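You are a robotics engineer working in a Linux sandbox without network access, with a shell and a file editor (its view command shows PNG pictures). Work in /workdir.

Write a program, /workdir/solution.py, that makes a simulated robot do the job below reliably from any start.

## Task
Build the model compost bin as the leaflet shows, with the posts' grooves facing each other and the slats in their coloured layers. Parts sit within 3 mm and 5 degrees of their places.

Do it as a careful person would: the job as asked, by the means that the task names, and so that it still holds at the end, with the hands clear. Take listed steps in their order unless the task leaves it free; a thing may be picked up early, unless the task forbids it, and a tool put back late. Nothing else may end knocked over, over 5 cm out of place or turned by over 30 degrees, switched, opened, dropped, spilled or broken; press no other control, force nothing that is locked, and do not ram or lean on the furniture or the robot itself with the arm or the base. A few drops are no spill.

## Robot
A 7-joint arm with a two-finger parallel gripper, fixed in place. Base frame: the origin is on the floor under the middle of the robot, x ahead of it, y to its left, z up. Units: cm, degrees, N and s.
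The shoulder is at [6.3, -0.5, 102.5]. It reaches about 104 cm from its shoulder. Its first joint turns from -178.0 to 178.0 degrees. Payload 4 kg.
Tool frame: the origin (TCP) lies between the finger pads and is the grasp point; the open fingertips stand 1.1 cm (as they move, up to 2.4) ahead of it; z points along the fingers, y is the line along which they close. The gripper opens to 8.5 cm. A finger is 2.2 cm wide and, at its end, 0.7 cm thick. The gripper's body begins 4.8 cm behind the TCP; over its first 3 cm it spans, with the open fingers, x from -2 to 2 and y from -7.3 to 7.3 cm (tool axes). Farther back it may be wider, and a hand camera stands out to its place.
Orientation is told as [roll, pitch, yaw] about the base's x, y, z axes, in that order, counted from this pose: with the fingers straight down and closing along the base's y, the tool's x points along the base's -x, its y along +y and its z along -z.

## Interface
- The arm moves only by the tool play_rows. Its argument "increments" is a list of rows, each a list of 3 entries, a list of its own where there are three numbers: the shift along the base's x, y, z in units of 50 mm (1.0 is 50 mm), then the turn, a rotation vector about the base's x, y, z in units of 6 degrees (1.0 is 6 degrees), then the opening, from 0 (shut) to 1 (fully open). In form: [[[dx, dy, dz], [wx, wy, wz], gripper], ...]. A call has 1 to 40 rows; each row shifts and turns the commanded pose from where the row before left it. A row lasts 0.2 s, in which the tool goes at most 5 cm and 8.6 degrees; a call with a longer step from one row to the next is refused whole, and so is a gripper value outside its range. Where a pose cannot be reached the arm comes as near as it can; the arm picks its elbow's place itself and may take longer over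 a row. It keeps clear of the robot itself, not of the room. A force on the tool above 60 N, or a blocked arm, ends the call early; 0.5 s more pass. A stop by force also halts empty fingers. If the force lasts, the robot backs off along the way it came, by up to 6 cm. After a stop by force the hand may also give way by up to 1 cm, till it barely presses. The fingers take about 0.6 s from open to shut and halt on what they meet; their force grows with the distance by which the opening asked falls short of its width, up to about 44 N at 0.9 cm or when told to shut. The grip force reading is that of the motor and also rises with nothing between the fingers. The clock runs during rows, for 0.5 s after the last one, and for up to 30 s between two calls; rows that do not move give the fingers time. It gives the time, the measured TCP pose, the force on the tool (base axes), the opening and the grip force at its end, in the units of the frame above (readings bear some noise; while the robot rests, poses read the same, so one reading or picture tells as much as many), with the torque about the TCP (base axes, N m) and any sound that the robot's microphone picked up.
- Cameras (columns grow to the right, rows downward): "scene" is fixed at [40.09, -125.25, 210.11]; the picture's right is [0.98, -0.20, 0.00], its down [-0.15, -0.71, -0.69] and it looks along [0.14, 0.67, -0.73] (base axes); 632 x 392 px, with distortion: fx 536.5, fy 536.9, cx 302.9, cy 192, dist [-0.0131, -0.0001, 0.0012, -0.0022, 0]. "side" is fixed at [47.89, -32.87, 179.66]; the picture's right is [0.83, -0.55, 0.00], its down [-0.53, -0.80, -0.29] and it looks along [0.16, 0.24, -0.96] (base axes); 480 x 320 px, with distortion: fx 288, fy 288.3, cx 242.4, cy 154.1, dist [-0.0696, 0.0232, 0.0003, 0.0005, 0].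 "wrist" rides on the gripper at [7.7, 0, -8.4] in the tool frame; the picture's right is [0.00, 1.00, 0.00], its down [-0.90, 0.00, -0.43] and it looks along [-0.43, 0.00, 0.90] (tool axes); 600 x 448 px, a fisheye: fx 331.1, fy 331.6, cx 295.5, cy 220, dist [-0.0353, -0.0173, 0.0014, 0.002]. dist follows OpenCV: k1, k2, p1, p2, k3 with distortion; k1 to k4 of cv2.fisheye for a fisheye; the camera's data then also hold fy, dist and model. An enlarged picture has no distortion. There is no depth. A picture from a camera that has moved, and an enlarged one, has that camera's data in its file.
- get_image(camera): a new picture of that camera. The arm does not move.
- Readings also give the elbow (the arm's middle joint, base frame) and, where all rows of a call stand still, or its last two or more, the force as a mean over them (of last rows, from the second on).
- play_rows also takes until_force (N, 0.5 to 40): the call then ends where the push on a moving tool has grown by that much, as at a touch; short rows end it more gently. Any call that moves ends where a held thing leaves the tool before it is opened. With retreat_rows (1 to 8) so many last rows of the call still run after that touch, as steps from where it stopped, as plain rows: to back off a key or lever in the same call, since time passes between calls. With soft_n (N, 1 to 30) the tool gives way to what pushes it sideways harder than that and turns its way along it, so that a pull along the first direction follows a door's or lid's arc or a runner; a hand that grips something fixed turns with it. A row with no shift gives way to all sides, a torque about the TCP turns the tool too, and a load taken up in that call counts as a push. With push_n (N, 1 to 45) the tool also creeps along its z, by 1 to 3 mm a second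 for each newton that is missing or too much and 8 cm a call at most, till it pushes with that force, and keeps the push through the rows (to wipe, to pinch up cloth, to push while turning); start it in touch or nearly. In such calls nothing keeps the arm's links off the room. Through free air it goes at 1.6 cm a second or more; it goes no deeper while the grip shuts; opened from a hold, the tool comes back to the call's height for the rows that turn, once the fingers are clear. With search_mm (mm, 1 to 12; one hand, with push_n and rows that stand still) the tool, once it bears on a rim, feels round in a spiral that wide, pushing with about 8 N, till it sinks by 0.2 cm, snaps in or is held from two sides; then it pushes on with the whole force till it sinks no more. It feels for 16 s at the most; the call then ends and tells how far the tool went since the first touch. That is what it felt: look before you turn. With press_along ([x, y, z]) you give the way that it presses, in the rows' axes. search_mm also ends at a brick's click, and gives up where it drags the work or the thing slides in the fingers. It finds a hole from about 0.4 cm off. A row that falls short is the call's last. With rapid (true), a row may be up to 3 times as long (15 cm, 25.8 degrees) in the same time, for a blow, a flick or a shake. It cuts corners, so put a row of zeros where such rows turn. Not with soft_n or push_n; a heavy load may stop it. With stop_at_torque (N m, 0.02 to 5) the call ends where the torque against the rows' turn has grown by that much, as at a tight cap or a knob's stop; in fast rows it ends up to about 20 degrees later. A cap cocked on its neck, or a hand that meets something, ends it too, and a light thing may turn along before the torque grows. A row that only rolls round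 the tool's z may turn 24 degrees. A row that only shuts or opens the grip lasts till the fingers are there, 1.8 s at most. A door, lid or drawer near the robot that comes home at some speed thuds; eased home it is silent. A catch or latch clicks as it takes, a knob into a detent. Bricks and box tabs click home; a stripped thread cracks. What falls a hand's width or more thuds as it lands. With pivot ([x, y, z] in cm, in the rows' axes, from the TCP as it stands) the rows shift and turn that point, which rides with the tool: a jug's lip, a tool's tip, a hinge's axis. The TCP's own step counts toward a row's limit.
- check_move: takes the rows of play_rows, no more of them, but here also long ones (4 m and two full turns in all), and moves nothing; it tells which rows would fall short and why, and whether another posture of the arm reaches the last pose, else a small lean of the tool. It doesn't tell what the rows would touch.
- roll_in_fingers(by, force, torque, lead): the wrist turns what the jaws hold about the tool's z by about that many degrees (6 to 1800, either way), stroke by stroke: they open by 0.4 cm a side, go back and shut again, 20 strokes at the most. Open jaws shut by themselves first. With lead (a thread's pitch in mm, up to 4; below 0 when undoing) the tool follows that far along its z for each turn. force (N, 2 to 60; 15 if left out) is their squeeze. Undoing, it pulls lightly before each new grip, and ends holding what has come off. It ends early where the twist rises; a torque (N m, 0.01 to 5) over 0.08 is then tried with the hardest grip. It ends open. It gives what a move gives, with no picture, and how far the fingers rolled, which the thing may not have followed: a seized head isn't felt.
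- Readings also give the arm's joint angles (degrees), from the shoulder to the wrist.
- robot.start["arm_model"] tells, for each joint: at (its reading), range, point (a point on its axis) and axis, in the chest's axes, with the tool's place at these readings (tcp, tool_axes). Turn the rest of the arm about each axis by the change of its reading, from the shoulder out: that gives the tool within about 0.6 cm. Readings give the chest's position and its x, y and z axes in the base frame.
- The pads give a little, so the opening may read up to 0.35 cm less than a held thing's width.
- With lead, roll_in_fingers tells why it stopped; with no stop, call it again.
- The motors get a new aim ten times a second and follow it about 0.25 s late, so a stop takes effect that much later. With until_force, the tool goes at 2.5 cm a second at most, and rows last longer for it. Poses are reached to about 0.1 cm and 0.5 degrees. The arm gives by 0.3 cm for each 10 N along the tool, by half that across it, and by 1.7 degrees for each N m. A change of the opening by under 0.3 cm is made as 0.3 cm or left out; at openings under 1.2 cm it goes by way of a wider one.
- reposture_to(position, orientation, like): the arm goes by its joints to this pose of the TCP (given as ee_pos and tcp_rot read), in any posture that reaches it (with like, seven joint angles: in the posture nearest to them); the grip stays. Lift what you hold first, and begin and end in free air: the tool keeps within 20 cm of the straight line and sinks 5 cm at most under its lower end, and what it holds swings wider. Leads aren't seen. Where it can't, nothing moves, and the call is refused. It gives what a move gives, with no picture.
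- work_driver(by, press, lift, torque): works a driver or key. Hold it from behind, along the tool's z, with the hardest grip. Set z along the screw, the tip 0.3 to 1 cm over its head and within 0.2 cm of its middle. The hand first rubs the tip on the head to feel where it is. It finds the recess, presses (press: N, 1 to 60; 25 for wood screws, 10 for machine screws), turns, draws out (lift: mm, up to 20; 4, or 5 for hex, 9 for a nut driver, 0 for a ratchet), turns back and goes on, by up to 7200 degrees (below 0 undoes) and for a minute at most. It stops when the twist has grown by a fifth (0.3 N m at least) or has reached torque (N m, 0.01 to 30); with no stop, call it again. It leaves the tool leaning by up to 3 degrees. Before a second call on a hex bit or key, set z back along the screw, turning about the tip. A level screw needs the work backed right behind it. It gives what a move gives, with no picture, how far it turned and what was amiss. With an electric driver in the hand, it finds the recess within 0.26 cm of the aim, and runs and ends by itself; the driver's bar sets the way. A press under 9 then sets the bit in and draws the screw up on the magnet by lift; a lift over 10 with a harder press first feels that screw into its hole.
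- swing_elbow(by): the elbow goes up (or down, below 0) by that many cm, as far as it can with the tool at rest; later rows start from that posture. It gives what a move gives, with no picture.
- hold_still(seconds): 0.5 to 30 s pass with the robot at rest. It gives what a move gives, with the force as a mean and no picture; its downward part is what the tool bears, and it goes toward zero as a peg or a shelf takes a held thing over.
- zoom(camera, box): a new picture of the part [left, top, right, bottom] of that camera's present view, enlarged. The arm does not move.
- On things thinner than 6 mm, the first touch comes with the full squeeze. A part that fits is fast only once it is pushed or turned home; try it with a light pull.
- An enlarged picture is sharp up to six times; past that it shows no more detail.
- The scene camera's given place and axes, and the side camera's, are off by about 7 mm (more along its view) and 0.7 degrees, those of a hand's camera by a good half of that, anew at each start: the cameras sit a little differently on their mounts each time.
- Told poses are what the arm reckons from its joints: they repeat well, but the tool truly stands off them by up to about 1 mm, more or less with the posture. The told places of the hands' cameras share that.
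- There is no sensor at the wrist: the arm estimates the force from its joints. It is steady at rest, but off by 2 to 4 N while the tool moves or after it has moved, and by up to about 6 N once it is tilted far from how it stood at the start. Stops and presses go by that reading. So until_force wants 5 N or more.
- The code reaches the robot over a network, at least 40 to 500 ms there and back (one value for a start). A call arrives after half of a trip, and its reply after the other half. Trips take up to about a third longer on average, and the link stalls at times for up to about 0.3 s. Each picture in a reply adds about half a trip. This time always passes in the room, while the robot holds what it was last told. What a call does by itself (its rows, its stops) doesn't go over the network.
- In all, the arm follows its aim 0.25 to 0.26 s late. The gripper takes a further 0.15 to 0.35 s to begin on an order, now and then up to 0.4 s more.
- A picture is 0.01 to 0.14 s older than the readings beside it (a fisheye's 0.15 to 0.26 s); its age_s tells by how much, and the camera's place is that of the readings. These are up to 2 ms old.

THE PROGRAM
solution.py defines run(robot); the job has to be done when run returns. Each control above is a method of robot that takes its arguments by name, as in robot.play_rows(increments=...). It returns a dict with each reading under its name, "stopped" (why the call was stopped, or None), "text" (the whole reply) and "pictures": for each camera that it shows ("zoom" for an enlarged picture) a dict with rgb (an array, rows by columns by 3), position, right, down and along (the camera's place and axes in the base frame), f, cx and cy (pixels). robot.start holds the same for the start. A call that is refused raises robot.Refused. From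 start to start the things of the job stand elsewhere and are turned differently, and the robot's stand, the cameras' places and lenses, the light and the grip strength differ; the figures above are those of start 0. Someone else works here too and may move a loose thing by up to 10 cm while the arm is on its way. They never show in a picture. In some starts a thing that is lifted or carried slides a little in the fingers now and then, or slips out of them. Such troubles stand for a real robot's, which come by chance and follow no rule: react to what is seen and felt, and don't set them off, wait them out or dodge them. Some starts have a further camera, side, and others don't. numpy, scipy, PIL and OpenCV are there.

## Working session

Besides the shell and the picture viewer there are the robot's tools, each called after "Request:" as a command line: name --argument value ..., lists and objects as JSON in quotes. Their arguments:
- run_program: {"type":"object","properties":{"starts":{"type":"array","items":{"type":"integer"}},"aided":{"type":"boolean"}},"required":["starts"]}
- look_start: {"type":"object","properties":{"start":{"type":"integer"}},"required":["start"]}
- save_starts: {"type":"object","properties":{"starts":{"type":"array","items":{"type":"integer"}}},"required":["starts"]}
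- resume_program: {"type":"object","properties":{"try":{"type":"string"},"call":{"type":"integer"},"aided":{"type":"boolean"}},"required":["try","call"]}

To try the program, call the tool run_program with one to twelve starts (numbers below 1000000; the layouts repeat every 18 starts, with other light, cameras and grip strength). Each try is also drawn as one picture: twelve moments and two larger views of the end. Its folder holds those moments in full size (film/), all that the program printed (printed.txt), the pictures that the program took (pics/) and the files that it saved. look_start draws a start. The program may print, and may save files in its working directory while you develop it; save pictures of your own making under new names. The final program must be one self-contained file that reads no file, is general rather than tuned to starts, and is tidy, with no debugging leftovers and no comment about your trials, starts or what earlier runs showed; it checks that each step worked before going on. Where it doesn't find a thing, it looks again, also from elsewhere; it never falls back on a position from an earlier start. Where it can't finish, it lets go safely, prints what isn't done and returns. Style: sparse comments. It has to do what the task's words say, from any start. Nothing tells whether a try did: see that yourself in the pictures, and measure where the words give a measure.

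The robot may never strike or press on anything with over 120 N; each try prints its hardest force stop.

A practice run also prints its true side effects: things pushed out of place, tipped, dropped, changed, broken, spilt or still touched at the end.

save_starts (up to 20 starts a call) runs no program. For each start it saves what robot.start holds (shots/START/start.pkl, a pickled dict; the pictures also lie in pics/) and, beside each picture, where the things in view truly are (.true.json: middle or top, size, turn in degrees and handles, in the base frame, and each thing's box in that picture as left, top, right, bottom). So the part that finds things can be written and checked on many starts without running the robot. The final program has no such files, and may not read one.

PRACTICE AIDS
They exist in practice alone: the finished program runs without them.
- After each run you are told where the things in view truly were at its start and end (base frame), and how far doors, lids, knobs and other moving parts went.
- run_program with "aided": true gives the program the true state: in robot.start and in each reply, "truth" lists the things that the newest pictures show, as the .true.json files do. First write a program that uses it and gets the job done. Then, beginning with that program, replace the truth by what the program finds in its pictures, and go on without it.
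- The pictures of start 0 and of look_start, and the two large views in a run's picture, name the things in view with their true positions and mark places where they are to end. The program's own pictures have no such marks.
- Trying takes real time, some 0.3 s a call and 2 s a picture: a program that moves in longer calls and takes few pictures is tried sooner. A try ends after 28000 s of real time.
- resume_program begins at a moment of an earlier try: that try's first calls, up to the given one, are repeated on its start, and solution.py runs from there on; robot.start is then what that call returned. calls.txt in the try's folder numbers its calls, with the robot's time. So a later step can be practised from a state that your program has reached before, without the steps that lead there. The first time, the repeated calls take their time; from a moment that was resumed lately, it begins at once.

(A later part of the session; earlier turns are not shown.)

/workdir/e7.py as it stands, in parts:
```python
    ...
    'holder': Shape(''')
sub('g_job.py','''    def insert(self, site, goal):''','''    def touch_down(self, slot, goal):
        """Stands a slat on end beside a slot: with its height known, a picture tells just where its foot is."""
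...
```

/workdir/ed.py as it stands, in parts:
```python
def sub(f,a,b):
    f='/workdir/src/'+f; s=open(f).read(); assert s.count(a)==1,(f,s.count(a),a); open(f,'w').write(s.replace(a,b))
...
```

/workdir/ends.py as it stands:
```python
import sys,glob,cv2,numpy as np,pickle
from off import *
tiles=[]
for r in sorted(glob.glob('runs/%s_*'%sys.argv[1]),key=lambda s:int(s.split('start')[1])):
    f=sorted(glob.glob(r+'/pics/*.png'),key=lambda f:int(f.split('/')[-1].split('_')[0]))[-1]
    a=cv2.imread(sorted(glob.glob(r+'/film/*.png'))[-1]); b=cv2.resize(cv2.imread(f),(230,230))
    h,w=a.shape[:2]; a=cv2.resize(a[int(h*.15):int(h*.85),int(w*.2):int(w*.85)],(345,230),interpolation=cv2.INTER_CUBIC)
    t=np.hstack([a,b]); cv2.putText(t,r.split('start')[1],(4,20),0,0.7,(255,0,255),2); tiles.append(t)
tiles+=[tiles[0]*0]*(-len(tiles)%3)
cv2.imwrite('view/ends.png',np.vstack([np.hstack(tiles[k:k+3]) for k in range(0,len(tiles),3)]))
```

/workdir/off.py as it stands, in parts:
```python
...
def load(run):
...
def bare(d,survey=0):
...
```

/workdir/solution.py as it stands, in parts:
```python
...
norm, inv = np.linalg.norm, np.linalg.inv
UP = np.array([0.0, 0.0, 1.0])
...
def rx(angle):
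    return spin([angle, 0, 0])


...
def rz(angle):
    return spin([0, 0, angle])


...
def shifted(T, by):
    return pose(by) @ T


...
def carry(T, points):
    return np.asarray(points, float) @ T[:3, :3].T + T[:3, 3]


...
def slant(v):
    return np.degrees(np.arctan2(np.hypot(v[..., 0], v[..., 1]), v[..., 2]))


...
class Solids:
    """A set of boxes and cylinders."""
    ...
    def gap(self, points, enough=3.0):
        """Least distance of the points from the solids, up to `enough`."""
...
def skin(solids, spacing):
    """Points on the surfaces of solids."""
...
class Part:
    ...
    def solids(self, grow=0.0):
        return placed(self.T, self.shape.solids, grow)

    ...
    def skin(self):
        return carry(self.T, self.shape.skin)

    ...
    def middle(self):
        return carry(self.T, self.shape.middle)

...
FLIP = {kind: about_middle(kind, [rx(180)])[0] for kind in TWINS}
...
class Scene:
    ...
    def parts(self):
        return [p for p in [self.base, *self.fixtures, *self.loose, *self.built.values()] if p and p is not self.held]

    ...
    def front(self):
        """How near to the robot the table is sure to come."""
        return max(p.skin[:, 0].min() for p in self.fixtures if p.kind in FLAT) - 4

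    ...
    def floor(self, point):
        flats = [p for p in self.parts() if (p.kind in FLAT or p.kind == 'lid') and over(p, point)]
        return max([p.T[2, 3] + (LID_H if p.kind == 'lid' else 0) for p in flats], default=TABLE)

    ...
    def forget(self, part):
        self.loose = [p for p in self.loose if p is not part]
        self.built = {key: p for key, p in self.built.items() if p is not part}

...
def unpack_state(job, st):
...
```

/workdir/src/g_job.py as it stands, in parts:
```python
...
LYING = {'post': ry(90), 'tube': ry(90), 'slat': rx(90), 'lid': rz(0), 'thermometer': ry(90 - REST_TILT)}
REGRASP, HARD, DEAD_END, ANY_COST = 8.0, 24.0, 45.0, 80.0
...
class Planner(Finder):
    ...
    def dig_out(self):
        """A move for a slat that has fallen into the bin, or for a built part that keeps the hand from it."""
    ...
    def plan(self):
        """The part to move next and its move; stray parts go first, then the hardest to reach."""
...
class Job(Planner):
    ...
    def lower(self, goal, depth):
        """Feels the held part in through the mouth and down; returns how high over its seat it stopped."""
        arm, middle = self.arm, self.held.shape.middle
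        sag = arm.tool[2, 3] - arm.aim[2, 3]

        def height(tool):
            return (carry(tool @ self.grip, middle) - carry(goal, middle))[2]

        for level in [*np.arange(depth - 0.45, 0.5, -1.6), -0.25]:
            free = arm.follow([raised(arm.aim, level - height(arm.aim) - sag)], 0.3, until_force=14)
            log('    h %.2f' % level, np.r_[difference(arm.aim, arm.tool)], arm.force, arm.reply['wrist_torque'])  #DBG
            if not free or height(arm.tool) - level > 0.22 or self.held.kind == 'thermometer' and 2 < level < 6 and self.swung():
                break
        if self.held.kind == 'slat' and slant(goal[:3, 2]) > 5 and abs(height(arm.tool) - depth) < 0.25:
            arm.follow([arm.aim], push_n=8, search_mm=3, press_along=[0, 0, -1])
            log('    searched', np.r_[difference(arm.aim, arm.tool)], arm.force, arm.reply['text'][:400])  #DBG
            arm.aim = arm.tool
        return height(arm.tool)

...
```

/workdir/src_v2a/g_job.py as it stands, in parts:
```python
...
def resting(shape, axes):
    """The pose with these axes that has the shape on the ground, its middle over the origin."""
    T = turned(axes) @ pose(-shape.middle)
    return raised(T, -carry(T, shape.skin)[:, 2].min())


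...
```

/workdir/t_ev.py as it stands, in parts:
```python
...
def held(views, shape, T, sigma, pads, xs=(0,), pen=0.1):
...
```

```bash
cd /workdir && grep -n -B14 -A22 searched runs/039_start122/log.txt | cut -c1-420
```

```text
423-        colour brown slat 0.93 edges 1.00
424-        colour brown slat 0.93 edges 1.00
425-  [048] refit brown slat share 1.00 shot 74 [ 65.55 -27.66  76.21] 4.5 moved [-0.   -0.02  0.02 -0.04  0.03  0.05]
426-  adopted ('slat', 0, 0) 0.03 [-0.   -0.02  0.02 -0.04  0.03  0.05]
427-== rest z90 [ 57.72 -37.93] brown slat [72.62  0.56 75.51] z90 cost 35.2 leans 0 0 w 3.2 [-4.    2.18  1.6 ] t 845.0 real 1049 call 341
428-        colour brown slat 0.99 edges 0.96
429-        colour brown slat 0.99 edges 0.96
430-  [049] refit brown slat share 0.96 shot 75 [74.2   0.36 75.51] -97.2 moved [-0.01 -0.   -0.   -0.   -0.01 -0.02]
431-  closed 3.2 21.8 [-1.1 -0.5  2.5] [ 0.08  0.06 -0.18  0.03  0.19 -0.09]
432-  lifted 3.2 [ 0.1 -2.6 -0.9] [0.28, -0.08, 0.23] [ 0.04  0.02 -0.09  0.05  0.28 -0.09]
433-   carry 34 heights 4.0 9.5 13.9
434-   elbow [-27.4, 60.2, 31.9, 58.2, -29.6, 68.4, -93.8]
435-  [050] grip brown slat share 1.00 shot 76 [ 57.81 -37.98  78.35] 29.5 moved [ 0.03  0.01  0.01  0.33 -0.23  0.45]
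436-    h -0.25 [ 0.08 -0.08  0.14 -0.22 -0.28  0.05] [-1.  -0.1  2. ] [0.01, -0.29, 0.06]
437:    searched [ 0.54  0.24  0.15 -0.22 -0.28 -0.25] [-5.8  2.5  9.5] time_s: 921.9
438-ee_pos: [55.57, -41.11, 77.51]
439-tcp_rot: [0.0, 0.1, 30.2]
440-force: [-5.8, 2.5, 9.5]
441-mean force: [-1.87, -0.2, 7.52]
442-wrist_torque: [0.02, -0.13, -0.03]
443-grip_width: 3.2
444-finger_force: 21.6
445-joint angles: [-33.8, 60.8, 14.6, 57.7, -14.2, 63.0, -102.3]
446-elbow: [36.3, -20.9, 122.79]
447-joints allow a turn about the tool's z of: [90.0, -310.0]
448-the tool went since the first touch: [0.43, 0.32, 0.0]
449-
450-  lowered to 0.02 (0, 0)
451-   off [ 0.03 -0.05 -0.59] [ 0.  -0.   0.4] [-33.7, 58.4, 15.1, 56.2, -13.8, 66.9, -102.2]
452-   lump brown slat [ 58.52 -39.32  76.79] shots 76 80 (array([ 58.99, -39.15,  76.98]), array([-0.87, -0.5 ,  0.02]))
453-        colour brown slat 0.99 edges 0.96
454-        colour brown slat 0.99 edges 0.96
455-        colour brown slat 0.99 edges 0.96
456-        colour brown slat 0.99 edges 0.96
457-        colour brown slat 0.02 edges 0.00
458-        colour brown slat 0.99 edges 0.96
459-        colour brown slat 0.99 edges 0.96
```

```bash
cd /workdir && python - <<'EOF'
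from ed import *
sub('g_job.py', "if self.held.kind == 'slat' and slant(goal[:3, 2]) > 5 and abs(height(arm.tool) - depth) < 0.25:", "if self.held.kind == 'slat' and depth and slant(goal[:3, 2]) > 5 and abs(height(arm.tool) - depth) < 0.25:")
EOF
python build.py --lib; python build.py --final && python lint.py && rm -rf src_v2j && cp -r src src_v2j && cp solution.py final_v2j.py; grep -n "#" solution.py | grep -v "# ----" | cut -c1-150; sed -n 1,30p solution.py; tail -n 12 solution.py
cat > t_mc2.py <<'EOF'
from off import *
import sys,copy
sol.log=lambda *a,**k:None
seed=int(sys.argv[1]); rng=np.random.default_rng(seed)
runs=['039_start%d'%s for s in (118,120,121,123,124,125,126,127,128,129,130)]
D={r:load(r) for r in runs}
def fallen(j,p,goal):
    others=Solids([s for q in j.parts() if q is not p for s in q.solids()])
    for _ in range(300):
        s=rng.choice([0,rng.random(),1])
        c=p.middle*(1-s)+s*goal[:3,3]+np.array([rng.normal(0,5),rng.normal(0,5),0])
        R=rz(rng.uniform(0,360))@LYING[p.kind]
        if p.kind=='slat' and rng.random()<0.3: R=rz(rng.uniform(0,360))
        if p.kind=='post': R=R@rz(90*rng.integers(4))
        if p.kind=='thermometer' and rng.random()<0.3: R=rx(180)
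        T=shifted(resting(p.shape,R),[*c[:2],j.floor(c)])
        if others.gap(carry(T,p.shape.skin)+0.05*UP)>0.0 and carry(T,p.shape.skin)[:,0].min()>j.front()-2: return T
    return None
t_end=time.time()+float(sys.argv[2])
while time.time()<t_end:
    r=rng.choice(runs); d=D[r]
    want=rng.choice([0,1,2,3,4,4,5,7,8,10,12,14,16,18,18,18])
    k=min(c for c,s in d['states'].items() if len(s['built'])==want)
    j=bare(d,[]); unpack_state(j,d['states'][k]); j.arm.width=8.5
    try: p,m=j.plan()
    except Trouble: continue
    if isinstance(m,Drag): continue
    T=fallen(j,p,m[2])
    if T is None: continue
    p.T=T; j.farthest=p.skin[:,0].max(); start=p.middle.round(1); steps=[]; t=time.time(); res='LOOP'
    for n in range(14):
        try: q,m=j.dig_out() or j.plan()
        except Trouble as e: res='FAIL'; break
        me='*' if q is p else ''
        if isinstance(m,Drag):
            j.drags.append((q.middle,m)); q.T=shifted(q.T,0.85*m.shift); steps.append(me+('drag' if m.on_top else 'push'))
        else:
            cost,g,goal,site=m
            j.forget(q); j.loose.append(q)
            q.T=site.settled()@inv(site.goal())@goal
            if q.kind=='slat' and q.T[2,2]<-0.5: q.T=q.T@FLIP['slat']
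            q.parked=site.cost>DEAD_END
            steps.append(me+('put' if site.key else 'z%.0f_'%slant(goal[:3,2]))+'%.0f'%cost)
            if site.key:
                j.loose.remove(q); j.built[site.key]=q
                if q is p: res='ok'; break
    print(res,r,k,want,p.kind,start,'base',j.base.middle[:2].round(0),'x',T[:3,0].round(1),'z',T[:3,2].round(1),' '.join(steps),'%.0fs'%(time.time()-t),flush=True)
    if res!='ok': pickle.dump((r,k,T,p.name),open('mc/b%d_%d.pkl'%(seed,time.time()),'wb'))
EOF
(OMP_NUM_THREADS=1 nohup python t_mc2.py 3 1700 > mc3.txt 2>&1 &) ; (OMP_NUM_THREADS=1 nohup python t_mc2.py 4 1700 > mc4.txt 2>&1 &); sleep 20; cat mc3.txt mc4.txt
```

```text
2448 lines
2185 lines
once: ['run']
undefined: set()
attrs never read set()
534:# Ranges, with their softness, of redness, blueness and brightness.
757:# The camera itself, and the space between the knuckles that it sees through.
894:# Turns that bring each part onto itself.
898:# Turns that change no more than where a post has its grooves.
900:# A tool pose in the frame of a part; the fields may be arrays.
1092:# Spreads of a guessed pose, along and about three axes.
1304:        # A shadow matches a slot in good part, and so does a post that is upside down or has risen in its socket.
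1722:                if part.kind == 'slat':  # the grooves hide its ends, and leave it no play lengthwise
1945:# The points of each part that enter first, and how far they may be off.
2072:            if part.kind == 'thermometer' and site.key:  # the tip shows best against the plain lid
"""Builds the model compost bin. Units: cm, degrees, N."""
import contextlib
import itertools
from collections import namedtuple

import cv2
import numpy as np
from scipy import ndimage, optimize, sparse
from scipy.sparse.csgraph import dijkstra
from scipy.spatial.transform import Rotation

norm, inv = np.linalg.norm, np.linalg.inv
UP = np.array([0.0, 0.0, 1.0])


# ---------------------------------------------------------------- geometry

def spin(vector):
    return cv2.Rodrigues(np.radians(np.array(vector, float)))[0]


def rx(angle):
    return spin([angle, 0, 0])


def ry(angle):
    return spin([0, angle, 0])


def rz(angle):
    def finish(self):
        for action in (self.withdraw, lambda: self.held and self.let_go(), self.withdraw):
                action()


def run(robot):
    job = Job(robot)
    reason = job.build()
    job.finish()
    if job.to_do():
        print('Not done (%s): %s' % (reason, ', '.join(map(label, job.to_do()))))
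ok 039_start128 91 1 post [ 49.3 -12.4  77.5] base [59. -4.] x [ 0.5 -0.9 -0. ] z [-0.9 -0.5  0. ] *put8 0s
ok 039_start121 272 7 slat [47.   6.  77.9] base [55. -4.] x [-0.9 -0.4  0. ] z [0. 0. 1.] *z0_12 *put2 8s
ok 039_start127 631 18 thermometer [ 66.5 -18.9  87.8] base [ 63. -11.] x [-0.2  0.2 -1. ] z [-0.7  0.7  0.2] *put6 0s
```

Request:
run_program --starts '[131,132,133,134,135,136,137,138,139,140,141,142]'

```text
start 131: the program ran to its end; ended at 1364 s after 599 calls; force stops 0; side effects: none; picture: runs/043_start131/film.png
truly, at the start (base frame, cm): compost bin base middle [57.1, 0.0, 75.1], turned -89.0 degrees; brown slat middle [63.5, 21.0, 76.0], turned -90.0 degrees; brown slat middle [68.5, 21.0, 76.0], turned -90.0 degrees; brown slat middle [43.5, 21.0, 76.0], turned -90.0 degrees; brown slat middle [48.5, 21.0, 76.0], turned -90.0 degrees; green slat middle [48.5, 36.7, 76.0], turned -90.0 degrees; green slat middle [53.5, 36.7, 76.0], turned -90.0 degrees; green slat middle [58.5, 36.7, 76.0], turned -90.0 degrees; green slat middle [58.5, 21.0, 76.0], turned -90.0 degrees; yellow slat middle [43.5, 36.7, 76.0], turned -90.0 degrees; yellow slat middle [68.5, 36.7, 76.0], turned -90.0 degrees; yellow slat middle [53.5, 21.0, 76.0], turned -90.0 degrees; yellow slat middle [63.5, 36.7, 76.0], turned -90.0 degrees; grooved post middle [41.9, -16.3, 79.9], turned -3.0 degrees; grooved post middle [41.5, -23.1, 79.9], turned -93.0 degrees; grooved post middle [41.1, -29.9, 79.9], turned 177.0 degrees
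truly, at the end (base frame, cm): compost bin base middle [57.1, 0.0, 75.1], turned -89.0 degrees; brown slat middle [50.2, -0.1, 77.8], turned -90.0 degrees; brown slat middle [64.1, 0.1, 77.8], turned -89.0 degrees; brown slat middle [57.3, -7.0, 77.8], turned -179.0 degrees; brown slat middle [57.1, 7.0, 77.8], turned -179.0 degrees; green slat middle [57.1, 7.0, 81.0], turned -179.0 degrees; green slat middle [57.3, -6.9, 81.0], turned 1.0 degrees; green slat middle [50.2, -0.1, 81.0], turned -89.0 degrees; green slat middle [64.2, 0.1, 81.0], turned 91.0 degrees; yellow slat middle [50.2, -0.1, 84.2], turned -89.0 degrees; yellow slat middle [64.1, 0.1, 84.2], turned 91.0 degrees; yellow slat middle [57.0, 6.9, 84.2], turned -179.0 degrees; yellow slat middle [57.3, -7.0, 84.2], turned -179.0 degrees; grooved post middle [50.1, 6.9, 80.3], turned -89.0 degrees; grooved post middle [64.2, -6.9, 80.3], turned 91.0 degrees; grooved post middle [50.2, -7.1, 80.3], turned 1.0 degrees

start 132: the program ran to its end; ended at 1732 s after 779 calls; force stops 0; side effects: none; picture: runs/043_start132/film.png
truly, at the start (base frame, cm): compost bin base middle [49.1, -5.3, 75.1], turned -175.0 degrees; brown slat middle [63.5, 16.0, 76.0], turned -90.0 degrees; brown slat middle [68.5, 16.0, 76.0], turned -90.0 degrees; brown slat middle [43.5, 16.0, 76.0], turned -90.0 degrees; brown slat middle [48.5, 16.0, 76.0], turned -90.0 degrees; green slat middle [48.5, 31.7, 76.0], turned -90.0 degrees; green slat middle [53.5, 31.7, 76.0], turned -90.0 degrees; green slat middle [58.5, 31.7, 76.0], turned -90.0 degrees; green slat middle [58.5, 16.0, 76.0], turned -90.0 degrees; yellow slat middle [43.5, 31.7, 76.0], turned -90.0 degrees; yellow slat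 middle [68.5, 31.7, 76.0], turned -90.0 degrees; yellow slat middle [53.5, 16.0, 76.0], turned -90.0 degrees; yellow slat middle [63.5, 31.7, 76.0], turned -90.0 degrees; grooved post middle [44.2, -22.0, 79.9], turned 1.0 degrees; grooved post middle [44.3, -28.8, 79.9], turned -89.0 degrees; grooved post middle [44.4, -35.6, 79.9], turned -179.0 degrees
truly, at the end (base frame, cm): compost bin base middle [49.1, -5.3, 75.1], turned -175.0 degrees; brown slat middle [56.2, -4.6, 77.8], turned 95.0 degrees; brown slat middle [42.2, -6.0, 77.8], turned 95.0 degrees; brown slat middle [48.5, 1.6, 77.8], turned -175.0 degrees; brown slat middle [49.8, -12.2, 77.8], turned 6.0 degrees; green slat middle [48.5, 1.6, 81.0], turned 6.0 degrees; green slat middle [56.1, -4.7, 81.0], turned 95.0 degrees; green slat middle [42.2, -6.0, 81.0], turned -84.0 degrees; green slat middle [49.8, -12.2, 81.0], turned -175.0 degrees; yellow slat middle [56.2, -4.7, 84.2], turned 95.0 degrees; yellow slat middle [42.2, -6.0, 84.2], turned -84.0 degrees; yellow slat middle [48.5, 1.6, 84.2], turned -174.0 degrees; yellow slat middle [49.8, -12.3, 84.2], turned 5.0 degrees; grooved post middle [41.5, 1.0, 80.3], turned -85.0 degrees; grooved post middle [55.5, 2.3, 80.3], turned -175.0 degrees; grooved post middle [56.8, -11.6, 80.3], turned 95.0 degrees

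start 133: the program ran to its end; ended at 1601 s after 679 calls; force stops 0; side effects: none; picture: runs/043_start133/film.png
truly, at the start (base frame, cm): compost bin base middle [52.3, -9.0, 75.1], turned -175.0 degrees; brown slat middle [58.5, 11.0, 76.0], turned -90.0 degrees; brown slat middle [63.5, 11.0, 76.0], turned -90.0 degrees; brown slat middle [38.5, 11.0, 76.0], turned -90.0 degrees; brown slat middle [43.5, 11.0, 76.0], turned -90.0 degrees; green slat middle [43.5, 26.7, 76.0], turned -90.0 degrees; green slat middle [48.5, 26.7, 76.0], turned -90.0 degrees; green slat middle [53.5, 26.7, 76.0], turned -90.0 degrees; green slat middle [53.5, 11.0, 76.0], turned -90.0 degrees; yellow slat middle [38.5, 26.7, 76.0], turned -90.0 degrees; yellow slat middle [63.5, 26.7, 76.0], turned -90.0 degrees; yellow slat middle [48.5, 11.0, 76.0], turned -90.0 degrees; yellow slat middle [58.5, 26.7, 76.0], turned -90.0 degrees; grooved post middle [38.7, -25.9, 79.9], turned -8.0 degrees; grooved post middle [37.7, -32.6, 79.9], turned -98.0 degrees; grooved post middle [36.8, -39.3, 79.9], turned 172.0 degrees
truly, at the end (base frame, cm): compost bin base middle [52.3, -9.0, 75.1], turned -175.0 degrees; brown slat middle [45.3, -9.7, 77.8], turned 95.0 degrees; brown slat middle [59.3, -8.4, 77.8], turned 95.0 degrees; brown slat middle [52.9, -16.1, 77.8], turned 5.0 degrees; brown slat middle [51.7, -2.1, 77.8], turned -175.0 degrees; green slat middle [51.6, -2.1, 81.0], turned -175.0 degrees; green slat middle [59.3, -8.5, 81.0], turned 95.0 degrees; green slat middle [45.3, -9.7, 81.0], turned -85.0 degrees; green slat middle [52.9, -16.1, 81.0], turned -175.0 degrees; yellow slat middle [59.2, -8.4, 84.2], turned -85.0 degrees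; yellow slat middle [45.3, -9.7, 84.2], turned 95.0 degrees; yellow slat middle [52.9, -16.1, 84.2], turned -175.0 degrees; yellow slat middle [51.6, -2.2, 84.2], turned -175.0 degrees; grooved post middle [44.7, -2.7, 80.3], turned -85.0 degrees; grooved post middle [59.9, -15.4, 80.3], turned 96.0 degrees; grooved post middle [45.9, -16.7, 80.3], turned 5.0 degrees

start 134: the program ran to its end; ended at 1450 s after 709 calls; force stops 0; side effects: none; picture: runs/043_start134/film.png
truly, at the start (base frame, cm): compost bin base middle [51.7, 0.2, 75.1], turned 9.0 degrees; brown slat middle [62.9, 20.6, 76.0], turned -90.0 degrees; brown slat middle [67.9, 20.6, 76.0], turned -90.0 degrees; brown slat middle [42.9, 20.7, 76.0], turned -90.0 degrees; brown slat middle [47.9, 20.7, 76.0], turned -90.0 degrees; green slat middle [48.0, 36.4, 76.0], turned -90.0 degrees; green slat middle [53.0, 36.4, 76.0], turned -90.0 degrees; green slat middle [58.0, 36.3, 76.0], turned -90.0 degrees; green slat middle [57.9, 20.6, 76.0], turned -90.0 degrees; yellow slat middle [43.0, 36.4, 76.0], turned -90.0 degrees; yellow slat middle [68.0, 36.3, 76.0], turned -90.0 degrees; yellow slat middle [52.9, 20.7, 76.0], turned -90.0 degrees; yellow slat middle [63.0, 36.3, 76.0], turned -90.0 degrees; grooved post middle [42.9, -17.0, 79.9], turned -2.0 degrees; grooved post middle [42.7, -23.8, 79.9], turned -92.0 degrees; grooved post middle [42.4, -30.6, 79.9], turned 178.0 degrees
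truly, at the end (base frame, cm): compost bin base middle [51.7, 0.2, 75.1], turned 9.0 degrees; brown slat middle [58.6, 1.3, 77.8], turned 99.0 degrees; brown slat middle [44.8, -0.9, 77.8], turned -81.0 degrees; brown slat middle [52.9, -6.7, 77.8], turned -170.0 degrees; brown slat middle [50.6, 7.1, 77.8], turned -171.0 degrees; green slat middle [50.6, 7.1, 81.0], turned 9.0 degrees; green slat middle [58.6, 1.3, 81.0], turned 99.0 degrees; green slat middle [44.8, -1.0, 81.0], turned -81.0 degrees; green slat middle [52.9, -6.7, 81.0], turned 9.0 degrees; yellow slat middle [44.8, -1.0, 84.2], turned 100.0 degrees; yellow slat middle [52.9, -6.6, 84.2], turned -171.0 degrees; yellow slat middle [50.5, 7.1, 84.2], turned 9.0 degrees; yellow slat middle [58.6, 1.4, 84.2], turned 99.0 degrees; grooved post middle [45.9, -7.8, 80.3], turned 9.0 degrees; grooved post middle [43.6, 6.0, 80.3], turned -81.0 degrees; grooved post middle [57.5, 8.2, 80.3], turned -171.0 degrees

start 135: the program ran to its end; ended at 1516 s after 663 calls; force stops 0; side effects: none; picture: runs/043_start135/film.png
truly, at the start (base frame, cm): compost bin base middle [55.1, -9.7, 75.1], turned -97.0 degrees; brown slat middle [63.5, 10.9, 76.0], turned -90.0 degrees; brown slat middle [68.5, 10.9, 76.0], turned -90.0 degrees; brown slat middle [43.5, 10.9, 76.0], turned -90.0 degrees; brown slat middle [48.5, 10.9, 76.0], turned -90.0 degrees; green slat middle [48.5, 26.6, 76.0], turned -90.0 degrees; green slat middle [53.5, 26.6, 76.0], turned -90.0 degrees; green slat middle [58.5, 26.6, 76.0], turned -90.0 degrees; green slat middle [58.5, 10.9, 76.0], turned -90.0 degrees; yellow slat middle [43.5, 26.6, 76.0], turned -90.0 degrees; yellow slat middle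 [68.5, 26.6, 76.0], turned -90.0 degrees; yellow slat middle [53.5, 10.9, 76.0], turned -90.0 degrees; yellow slat middle [63.5, 26.6, 76.0], turned -90.0 degrees; grooved post middle [43.0, -26.6, 79.9], turned -2.0 degrees; grooved post middle [42.8, -33.4, 79.9], turned -92.0 degrees; grooved post middle [42.6, -40.2, 79.9], turned 178.0 degrees
truly, at the end (base frame, cm): compost bin base middle [55.1, -9.7, 75.1], turned -97.0 degrees; brown slat middle [48.2, -8.9, 77.8], turned -96.0 degrees; brown slat middle [62.1, -10.5, 77.8], turned 83.0 degrees; brown slat middle [56.0, -2.8, 77.8], turned -6.0 degrees; brown slat middle [54.4, -16.6, 77.8], turned 174.0 degrees; green slat middle [54.4, -16.6, 81.0], turned -6.0 degrees; green slat middle [62.2, -10.5, 81.0], turned 83.0 degrees; green slat middle [48.2, -8.9, 81.0], turned 84.0 degrees; green slat middle [56.0, -2.8, 81.0], turned 173.0 degrees; yellow slat middle [55.9, -2.8, 84.2], turned -7.0 degrees; yellow slat middle [54.4, -16.7, 84.2], turned 174.0 degrees; yellow slat middle [48.2, -9.0, 84.2], turned 83.0 degrees; yellow slat middle [62.1, -10.5, 84.2], turned -97.0 degrees; grooved post middle [47.4, -15.9, 80.3], turned -7.0 degrees; grooved post middle [62.9, -3.6, 80.3], turned 173.0 degrees; grooved post middle [49.0, -1.9, 80.3], turned -97.0 degrees

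start 136: the program ran to its end; ended at 1355 s after 618 calls; force stops 0; side effects: none; picture: runs/043_start136/film.png
truly, at the start (base frame, cm): compost bin base middle [57.2, -15.8, 75.1], turned -92.0 degrees; brown slat middle [62.3, 5.2, 76.0], turned -92.0 degrees; brown slat middle [67.3, 5.0, 76.0], turned -92.0 degrees; brown slat middle [42.3, 5.8, 76.0], turned -92.0 degrees; brown slat middle [47.3, 5.6, 76.0], turned -92.0 degrees; green slat middle [47.7, 21.3, 76.0], turned -92.0 degrees; green slat middle [52.7, 21.2, 76.0], turned -92.0 degrees; green slat middle [57.7, 21.0, 76.0], turned -92.0 degrees; green slat middle [57.3, 5.3, 76.0], turned -92.0 degrees; yellow slat middle [42.7, 21.5, 76.0], turned -92.0 degrees; yellow slat middle [67.7, 20.7, 76.0], turned -92.0 degrees; yellow slat middle [52.3, 5.5, 76.0], turned -92.0 degrees; yellow slat middle [62.7, 20.9, 76.0], turned -92.0 degrees; grooved post middle [44.3, -32.9, 79.9], turned -2.0 degrees; grooved post middle [44.1, -39.7, 79.9], turned -92.0 degrees; grooved post middle [43.9, -46.5, 79.9], turned 178.0 degrees
truly, at the end (base frame, cm): compost bin base middle [57.2, -15.8, 75.1], turned -92.0 degrees; brown slat middle [64.3, -16.1, 77.8], turned -92.0 degrees; brown slat middle [50.3, -15.7, 77.8], turned -92.0 degrees; brown slat middle [57.5, -8.9, 77.8], turned 178.0 degrees; brown slat middle [57.0, -22.9, 77.8], turned -2.0 degrees; green slat middle [57.5, -8.9, 81.0], turned -2.0 degrees; green slat middle [57.0, -22.9, 81.0], turned 178.0 degrees; green slat middle [50.3, -15.7, 81.0], turned -92.0 degrees; green slat middle [64.3, -16.1, 81.0], turned -92.0 degrees; yellow slat middle [57.5, -8.8, 84.2], turned 178.0 degrees;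 yellow slat middle [50.2, -15.7, 84.2], turned -92.0 degrees; yellow slat middle [57.0, -22.9, 84.2], turned 178.0 degrees; yellow slat middle [64.2, -16.1, 84.2], turned 88.0 degrees; grooved post middle [64.5, -9.1, 80.3], turned 178.0 degrees; grooved post middle [50.5, -8.6, 80.3], turned -92.0 degrees; grooved post middle [64.0, -23.1, 80.3], turned 88.0 degrees

start 137: the program ran to its end; ended at 1362 s after 643 calls; force stops 0; side effects: none; picture: runs/043_start137/film.png
truly, at the start (base frame, cm): compost bin base middle [60.8, -4.2, 75.1], turned -90.0 degrees; brown slat middle [67.9, 15.3, 76.0], turned -92.0 degrees; brown slat middle [72.9, 15.1, 76.0], turned -92.0 degrees; brown slat middle [47.9, 15.9, 76.0], turned -92.0 degrees; brown slat middle [52.9, 15.7, 76.0], turned -92.0 degrees; green slat middle [53.4, 31.4, 76.0], turned -92.0 degrees; green slat middle [58.4, 31.3, 76.0], turned -92.0 degrees; green slat middle [63.4, 31.1, 76.0], turned -92.0 degrees; green slat middle [62.9, 15.4, 76.0], turned -92.0 degrees; yellow slat middle [48.4, 31.6, 76.0], turned -92.0 degrees; yellow slat middle [73.4, 30.8, 76.0], turned -92.0 degrees; yellow slat middle [57.9, 15.6, 76.0], turned -92.0 degrees; yellow slat middle [68.4, 31.0, 76.0], turned -92.0 degrees; grooved post middle [48.2, -23.4, 79.9], turned 3.0 degrees; grooved post middle [48.5, -30.2, 79.9], turned -87.0 degrees; grooved post middle [48.8, -37.0, 79.9], turned -177.0 degrees
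truly, at the end (base frame, cm): compost bin base middle [60.8, -4.2, 75.1], turned -90.0 degrees; brown slat middle [67.8, -4.3, 77.8], turned -89.0 degrees; brown slat middle [53.8, -4.2, 77.8], turned 90.0 degrees; brown slat middle [60.8, 2.8, 77.8], turned 0.0 degrees; brown slat middle [60.9, -11.2, 77.8], turned 180.0 degrees; green slat middle [60.7, 2.8, 81.0], turned 1.0 degrees; green slat middle [67.8, -4.2, 81.0], turned 91.0 degrees; green slat middle [53.8, -4.2, 81.0], turned 90.0 degrees; green slat middle [60.8, -11.2, 81.0], turned 0.0 degrees; yellow slat middle [60.7, 2.8, 84.2], turned -180.0 degrees; yellow slat middle [53.8, -4.2, 84.2], turned -90.0 degrees; yellow slat middle [60.8, -11.2, 84.2], turned 0.0 degrees; yellow slat middle [67.8, -4.2, 84.2], turned -90.0 degrees; grooved post middle [53.8, -11.2, 80.3], turned 1.0 degrees; grooved post middle [53.8, 2.7, 80.3], turned -90.0 degrees; grooved post middle [67.8, 2.8, 80.3], turned 180.0 degrees

start 138: the program ran to its end; ended at 1655 s after 726 calls; force stops 0; side effects: none; picture: runs/043_start138/film.png
truly, at the start (base frame, cm): compost bin base middle [63.1, -16.5, 75.1], turned -87.0 degrees; brown slat middle [68.3, 5.2, 76.0], turned -93.0 degrees; brown slat middle [73.3, 5.0, 76.0], turned -93.0 degrees; brown slat middle [48.3, 6.2, 76.0], turned -93.0 degrees; brown slat middle [53.3, 6.0, 76.0], turned -93.0 degrees; green slat middle [54.1, 21.6, 76.0], turned -93.0 degrees; green slat middle [59.1, 21.4, 76.0], turned -93.0 degrees; green slat middle [64.1, 21.1, 76.0], turned -93.0 degrees; green slat middle [63.3, 5.5, 76.0], turned -93.0 degrees; yellow slat middle [49.1, 21.9, 76.0], turned -93.0 degrees; yellow slat middle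 [74.0, 20.6, 76.0], turned -93.0 degrees; yellow slat middle [58.3, 5.7, 76.0], turned -93.0 degrees; yellow slat middle [69.0, 20.9, 76.0], turned -93.0 degrees; grooved post middle [48.5, -32.9, 79.9], turned -1.0 degrees; grooved post middle [48.4, -39.7, 79.9], turned -91.0 degrees; grooved post middle [48.3, -46.5, 79.9], turned 179.0 degrees
truly, at the end (base frame, cm): compost bin base middle [63.1, -16.5, 75.1], turned -87.0 degrees; brown slat middle [56.1, -16.9, 77.8], turned 93.0 degrees; brown slat middle [63.5, -23.5, 77.8], turned -177.0 degrees; brown slat middle [62.7, -9.5, 77.8], turned 4.0 degrees; brown slat middle [70.0, -16.1, 77.8], turned 93.0 degrees; green slat middle [62.7, -9.6, 81.0], turned 3.0 degrees; green slat middle [70.1, -16.1, 81.0], turned 93.0 degrees; green slat middle [56.1, -16.9, 81.0], turned 93.0 degrees; green slat middle [63.5, -23.5, 81.0], turned -177.0 degrees; yellow slat middle [62.6, -9.6, 84.2], turned -177.0 degrees; yellow slat middle [63.5, -23.5, 84.2], turned -177.0 degrees; yellow slat middle [56.1, -16.9, 84.2], turned -87.0 degrees; yellow slat middle [70.1, -16.1, 84.2], turned 93.0 degrees; grooved post middle [55.7, -9.9, 80.3], turned -87.0 degrees; grooved post middle [56.5, -23.9, 80.3], turned 3.0 degrees; grooved post middle [69.7, -9.1, 80.3], turned -177.0 degrees

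start 139: the program ran to its end; ended at 1318 s after 648 calls; force stops 0; side effects: none; picture: runs/043_start139/film.png
truly, at the start (base frame, cm): compost bin base middle [55.1, -4.0, 75.1], turned -90.0 degrees; brown slat middle [63.5, 16.0, 76.0], turned -90.0 degrees; brown slat middle [68.5, 16.0, 76.0], turned -90.0 degrees; brown slat middle [43.5, 16.0, 76.0], turned -90.0 degrees; brown slat middle [48.5, 16.0, 76.0], turned -90.0 degrees; green slat middle [48.5, 31.7, 76.0], turned -90.0 degrees; green slat middle [53.5, 31.7, 76.0], turned -90.0 degrees; green slat middle [58.5, 31.7, 76.0], turned -90.0 degrees; green slat middle [58.5, 16.0, 76.0], turned -90.0 degrees; yellow slat middle [43.5, 31.7, 76.0], turned -90.0 degrees; yellow slat middle [68.5, 31.7, 76.0], turned -90.0 degrees; yellow slat middle [53.5, 16.0, 76.0], turned -90.0 degrees; yellow slat middle [63.5, 31.7, 76.0], turned -90.0 degrees; grooved post middle [44.0, -22.4, 79.9], turned -3.0 degrees; grooved post middle [43.6, -29.2, 79.9], turned -93.0 degrees; grooved post middle [43.3, -36.0, 79.9], turned 177.0 degrees
truly, at the end (base frame, cm): compost bin base middle [55.1, -4.0, 75.1], turned -90.0 degrees; brown slat middle [48.1, -4.0, 77.8], turned -90.0 degrees; brown slat middle [62.0, -4.0, 77.8], turned 90.0 degrees; brown slat middle [55.0, 3.0, 77.8], turned -180.0 degrees; brown slat middle [55.1, -11.0, 77.8], turned -180.0 degrees; green slat middle [55.1, -11.0, 81.0], turned -179.0 degrees; green slat middle [48.1, -4.1, 81.0], turned -90.0 degrees; green slat middle [62.0, -4.0, 81.0], turned -90.0 degrees; green slat middle [55.1, 3.0, 81.0], turned -180.0 degrees; yellow slat middle [48.0, -4.1, 84.2], turned -90.0 degrees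; yellow slat middle [55.1, -11.0, 84.2], turned -179.0 degrees; yellow slat middle [55.0, 3.0, 84.2], turned -180.0 degrees; yellow slat middle [62.0, -4.0, 84.2], turned 90.0 degrees; grooved post middle [62.1, -11.0, 80.3], turned 90.0 degrees; grooved post middle [48.0, 2.9, 80.3], turned -90.0 degrees; grooved post middle [62.0, 3.0, 80.3], turned -179.0 degrees

start 140: the program ran to its end; ended at 1291 s after 605 calls; force stops 0; side effects: none; picture: runs/043_start140/film.png
truly, at the start (base frame, cm): compost bin base middle [65.0, -20.6, 75.1], turned -86.0 degrees; brown slat middle [73.5, 1.0, 76.0], turned -90.0 degrees; brown slat middle [78.5, 1.0, 76.0], turned -90.0 degrees; brown slat middle [53.5, 1.0, 76.0], turned -90.0 degrees; brown slat middle [58.5, 1.0, 76.0], turned -90.0 degrees; green slat middle [58.5, 16.7, 76.0], turned -90.0 degrees; green slat middle [63.5, 16.7, 76.0], turned -90.0 degrees; green slat middle [68.5, 16.7, 76.0], turned -90.0 degrees; green slat middle [68.5, 1.0, 76.0], turned -90.0 degrees; yellow slat middle [53.5, 16.7, 76.0], turned -90.0 degrees; yellow slat middle [78.5, 16.7, 76.0], turned -90.0 degrees; yellow slat middle [63.5, 1.0, 76.0], turned -90.0 degrees; yellow slat middle [73.5, 16.7, 76.0], turned -90.0 degrees; grooved post middle [52.7, -36.8, 79.9], turned 0.0 degrees; grooved post middle [52.6, -43.6, 79.9], turned -90.0 degrees; grooved post middle [52.6, -50.4, 79.9], turned 180.0 degrees
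truly, at the end (base frame, cm): compost bin base middle [65.0, -20.6, 75.1], turned -86.0 degrees; brown slat middle [65.5, -27.6, 77.8], turned 5.0 degrees; brown slat middle [72.0, -20.1, 77.8], turned 94.0 degrees; brown slat middle [64.5, -13.7, 77.8], turned -176.0 degrees; brown slat middle [58.0, -21.2, 77.8], turned 94.0 degrees; green slat middle [72.0, -20.1, 81.0], turned 94.0 degrees; green slat middle [64.4, -13.7, 81.0], turned -175.0 degrees; green slat middle [65.5, -27.7, 81.0], turned -175.0 degrees; green slat middle [58.1, -21.2, 81.0], turned 94.0 degrees; yellow slat middle [58.0, -21.1, 84.2], turned -85.0 degrees; yellow slat middle [72.0, -20.1, 84.2], turned 94.0 degrees; yellow slat middle [64.4, -13.7, 84.2], turned 4.0 degrees; yellow slat middle [65.5, -27.7, 84.2], turned 4.0 degrees; grooved post middle [72.5, -27.1, 80.3], turned 95.0 degrees; grooved post middle [57.5, -14.2, 80.3], turned -86.0 degrees; grooved post middle [71.5, -13.1, 80.3], turned -175.0 degrees

start 141: the program ran to its end; ended at 1767 s after 726 calls; force stops 0; side effects: none; picture: runs/043_start141/film.png
truly, at the start (base frame, cm): compost bin base middle [54.4, -14.2, 75.1], turned -90.0 degrees; brown slat middle [63.5, 6.0, 76.0], turned -90.0 degrees; brown slat middle [68.5, 6.0, 76.0], turned -90.0 degrees; brown slat middle [43.5, 6.0, 76.0], turned -90.0 degrees; brown slat middle [48.5, 6.0, 76.0], turned -90.0 degrees; green slat middle [48.5, 21.7, 76.0], turned -90.0 degrees; green slat middle [53.5, 21.7, 76.0], turned -90.0 degrees; green slat middle [58.5, 21.7, 76.0], turned -90.0 degrees; green slat middle [58.5, 6.0, 76.0], turned -90.0 degrees; yellow slat middle [43.5, 21.7, 76.0], turned -90.0 degrees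; yellow slat middle [68.5, 21.7, 76.0], turned -90.0 degrees; yellow slat middle [53.5, 6.0, 76.0], turned -90.0 degrees; yellow slat middle [63.5, 21.7, 76.0], turned -90.0 degrees; grooved post middle [43.3, -33.1, 79.9], turned -1.0 degrees; grooved post middle [43.2, -39.9, 79.9], turned -91.0 degrees; grooved post middle [43.1, -46.7, 79.9], turned 179.0 degrees
truly, at the end (base frame, cm): compost bin base middle [54.4, -14.2, 75.1], turned -90.0 degrees; brown slat middle [47.4, -14.2, 77.8], turned 90.0 degrees; brown slat middle [61.5, -14.2, 77.8], turned 90.0 degrees; brown slat middle [54.4, -7.3, 77.8], turned 180.0 degrees; brown slat middle [54.4, -21.2, 77.8], turned 0.0 degrees; green slat middle [54.4, -7.3, 81.0], turned 0.0 degrees; green slat middle [54.4, -21.2, 81.0], turned 180.0 degrees; green slat middle [47.4, -14.2, 81.0], turned 90.0 degrees; green slat middle [61.4, -14.3, 81.0], turned -90.0 degrees; yellow slat middle [61.4, -14.3, 84.2], turned 90.0 degrees; yellow slat middle [54.4, -7.3, 84.2], turned 180.0 degrees; yellow slat middle [47.4, -14.2, 84.2], turned -90.0 degrees; yellow slat middle [54.4, -21.2, 84.2], turned 0.0 degrees; grooved post middle [61.4, -7.2, 80.3], turned -180.0 degrees; grooved post middle [47.4, -7.2, 80.3], turned -91.0 degrees; grooved post middle [47.4, -21.2, 80.3], turned 0.0 degrees

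start 142: the program ran to its end; ended at 1235 s after 605 calls; force stops 0; side effects: none; picture: runs/043_start142/film.png
truly, at the start (base frame, cm): compost bin base middle [54.5, -19.9, 75.1], turned -98.0 degrees; brown slat middle [63.5, 1.0, 76.0], turned -90.0 degrees; brown slat middle [68.5, 1.0, 76.0], turned -90.0 degrees; brown slat middle [43.5, 1.0, 76.0], turned -90.0 degrees; brown slat middle [48.5, 1.0, 76.0], turned -90.0 degrees; green slat middle [48.5, 16.7, 76.0], turned -90.0 degrees; green slat middle [53.5, 16.7, 76.0], turned -90.0 degrees; green slat middle [58.5, 16.7, 76.0], turned -90.0 degrees; green slat middle [58.5, 1.0, 76.0], turned -90.0 degrees; yellow slat middle [43.5, 16.7, 76.0], turned -90.0 degrees; yellow slat middle [68.5, 16.7, 76.0], turned -90.0 degrees; yellow slat middle [53.5, 1.0, 76.0], turned -90.0 degrees; yellow slat middle [63.5, 16.7, 76.0], turned -90.0 degrees; grooved post middle [43.3, -37.7, 79.9], turned 2.0 degrees; grooved post middle [43.5, -44.5, 79.9], turned -88.0 degrees; grooved post middle [43.7, -51.3, 79.9], turned -178.0 degrees
truly, at the end (base frame, cm): compost bin base middle [54.5, -19.9, 75.1], turned -98.0 degrees; brown slat middle [61.4, -20.9, 77.8], turned -98.0 degrees; brown slat middle [47.6, -18.9, 77.8], turned -98.0 degrees; brown slat middle [55.5, -13.0, 77.8], turned 172.0 degrees; brown slat middle [53.5, -26.8, 77.8], turned -8.0 degrees; green slat middle [55.5, -13.0, 81.0], turned -8.0 degrees; green slat middle [53.5, -26.8, 81.0], turned 172.0 degrees; green slat middle [47.6, -19.0, 81.0], turned 82.0 degrees; green slat middle [61.5, -20.9, 81.0], turned -98.0 degrees; yellow slat middle [61.4, -20.9, 84.2], turned -98.0 degrees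; yellow slat middle [53.5, -26.9, 84.2], turned 172.0 degrees; yellow slat middle [55.5, -13.0, 84.2], turned -8.0 degrees; yellow slat middle [47.6, -19.0, 84.2], turned -98.0 degrees; grooved post middle [62.5, -14.0, 80.3], turned 172.0 degrees; grooved post middle [48.6, -12.0, 80.3], turned -98.0 degrees; grooved post middle [46.6, -25.8, 80.3], turned -8.0 degrees
```

```bash
cd /workdir; python ends.py 043; cat runs/043_*/printed.txt; for r in runs/043_*; do echo $r $(grep -c "left the tool" $r/calls.txt) $(grep -ci "thud" $r/calls.txt); done; cut -d' ' -f4- runs/043_start132/calls.txt | cut -c1-90 | sort | uniq -c | sort -rn | head; cat mc3.txt mc4.txt | awk '{print $1,$5}' | sort | uniq -c; grep -hv "^ok" mc3.txt mc4.txt
```

```text
runs/043_start131 0 0
runs/043_start132 0 0
runs/043_start133 0 0
runs/043_start134 0 0
runs/043_start135 0 0
runs/043_start136 0 0
runs/043_start137 0 0
runs/043_start138 0 0
runs/043_start139 0 0
runs/043_start140 0 0
runs/043_start141 0 0
runs/043_start142 0 0
    594 play_rows
    158 zoom
     22 swing_elbow
      4 get_image
      1 reposture_to
      1 FAIL slat
      2 LOOP post
     32 ok post
     44 ok slat
     15 ok thermometer
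     15 ok tube
LOOP 039_start118 149 2 post [ 60.5 -18.8  77.5] base [ 57. -16.] x [-0.  0.  1.] z [ 0.9 -0.4  0. ] *z90_15 *z90_15 *z90_15 *z90_15 *z90_15 *z90_15 *z90_15 *z90_15 *z90_15 *z90_15 *z90_15 *z90_15 *z90_15 *z90_15 128s
LOOP 039_start123 118 2 post [ 64.  -23.2  77.5] base [ 54. -14.] x [-0.2  1.  -0. ] z [1.  0.2 0. ] *z90_16 *z90_16 *z90_16 *z90_16 *z90_16 *z90_16 *z90_16 *z90_16 *z90_16 *z90_16 *z90_16 *z90_16 *z90_16 *z90_16 122s
FAIL 039_start125 194 5 slat [86.8 17.  75.6] base [64. -4.] x [0.2 1.  0. ] z [0. 0. 1.] put1 put1 put1 231s
```

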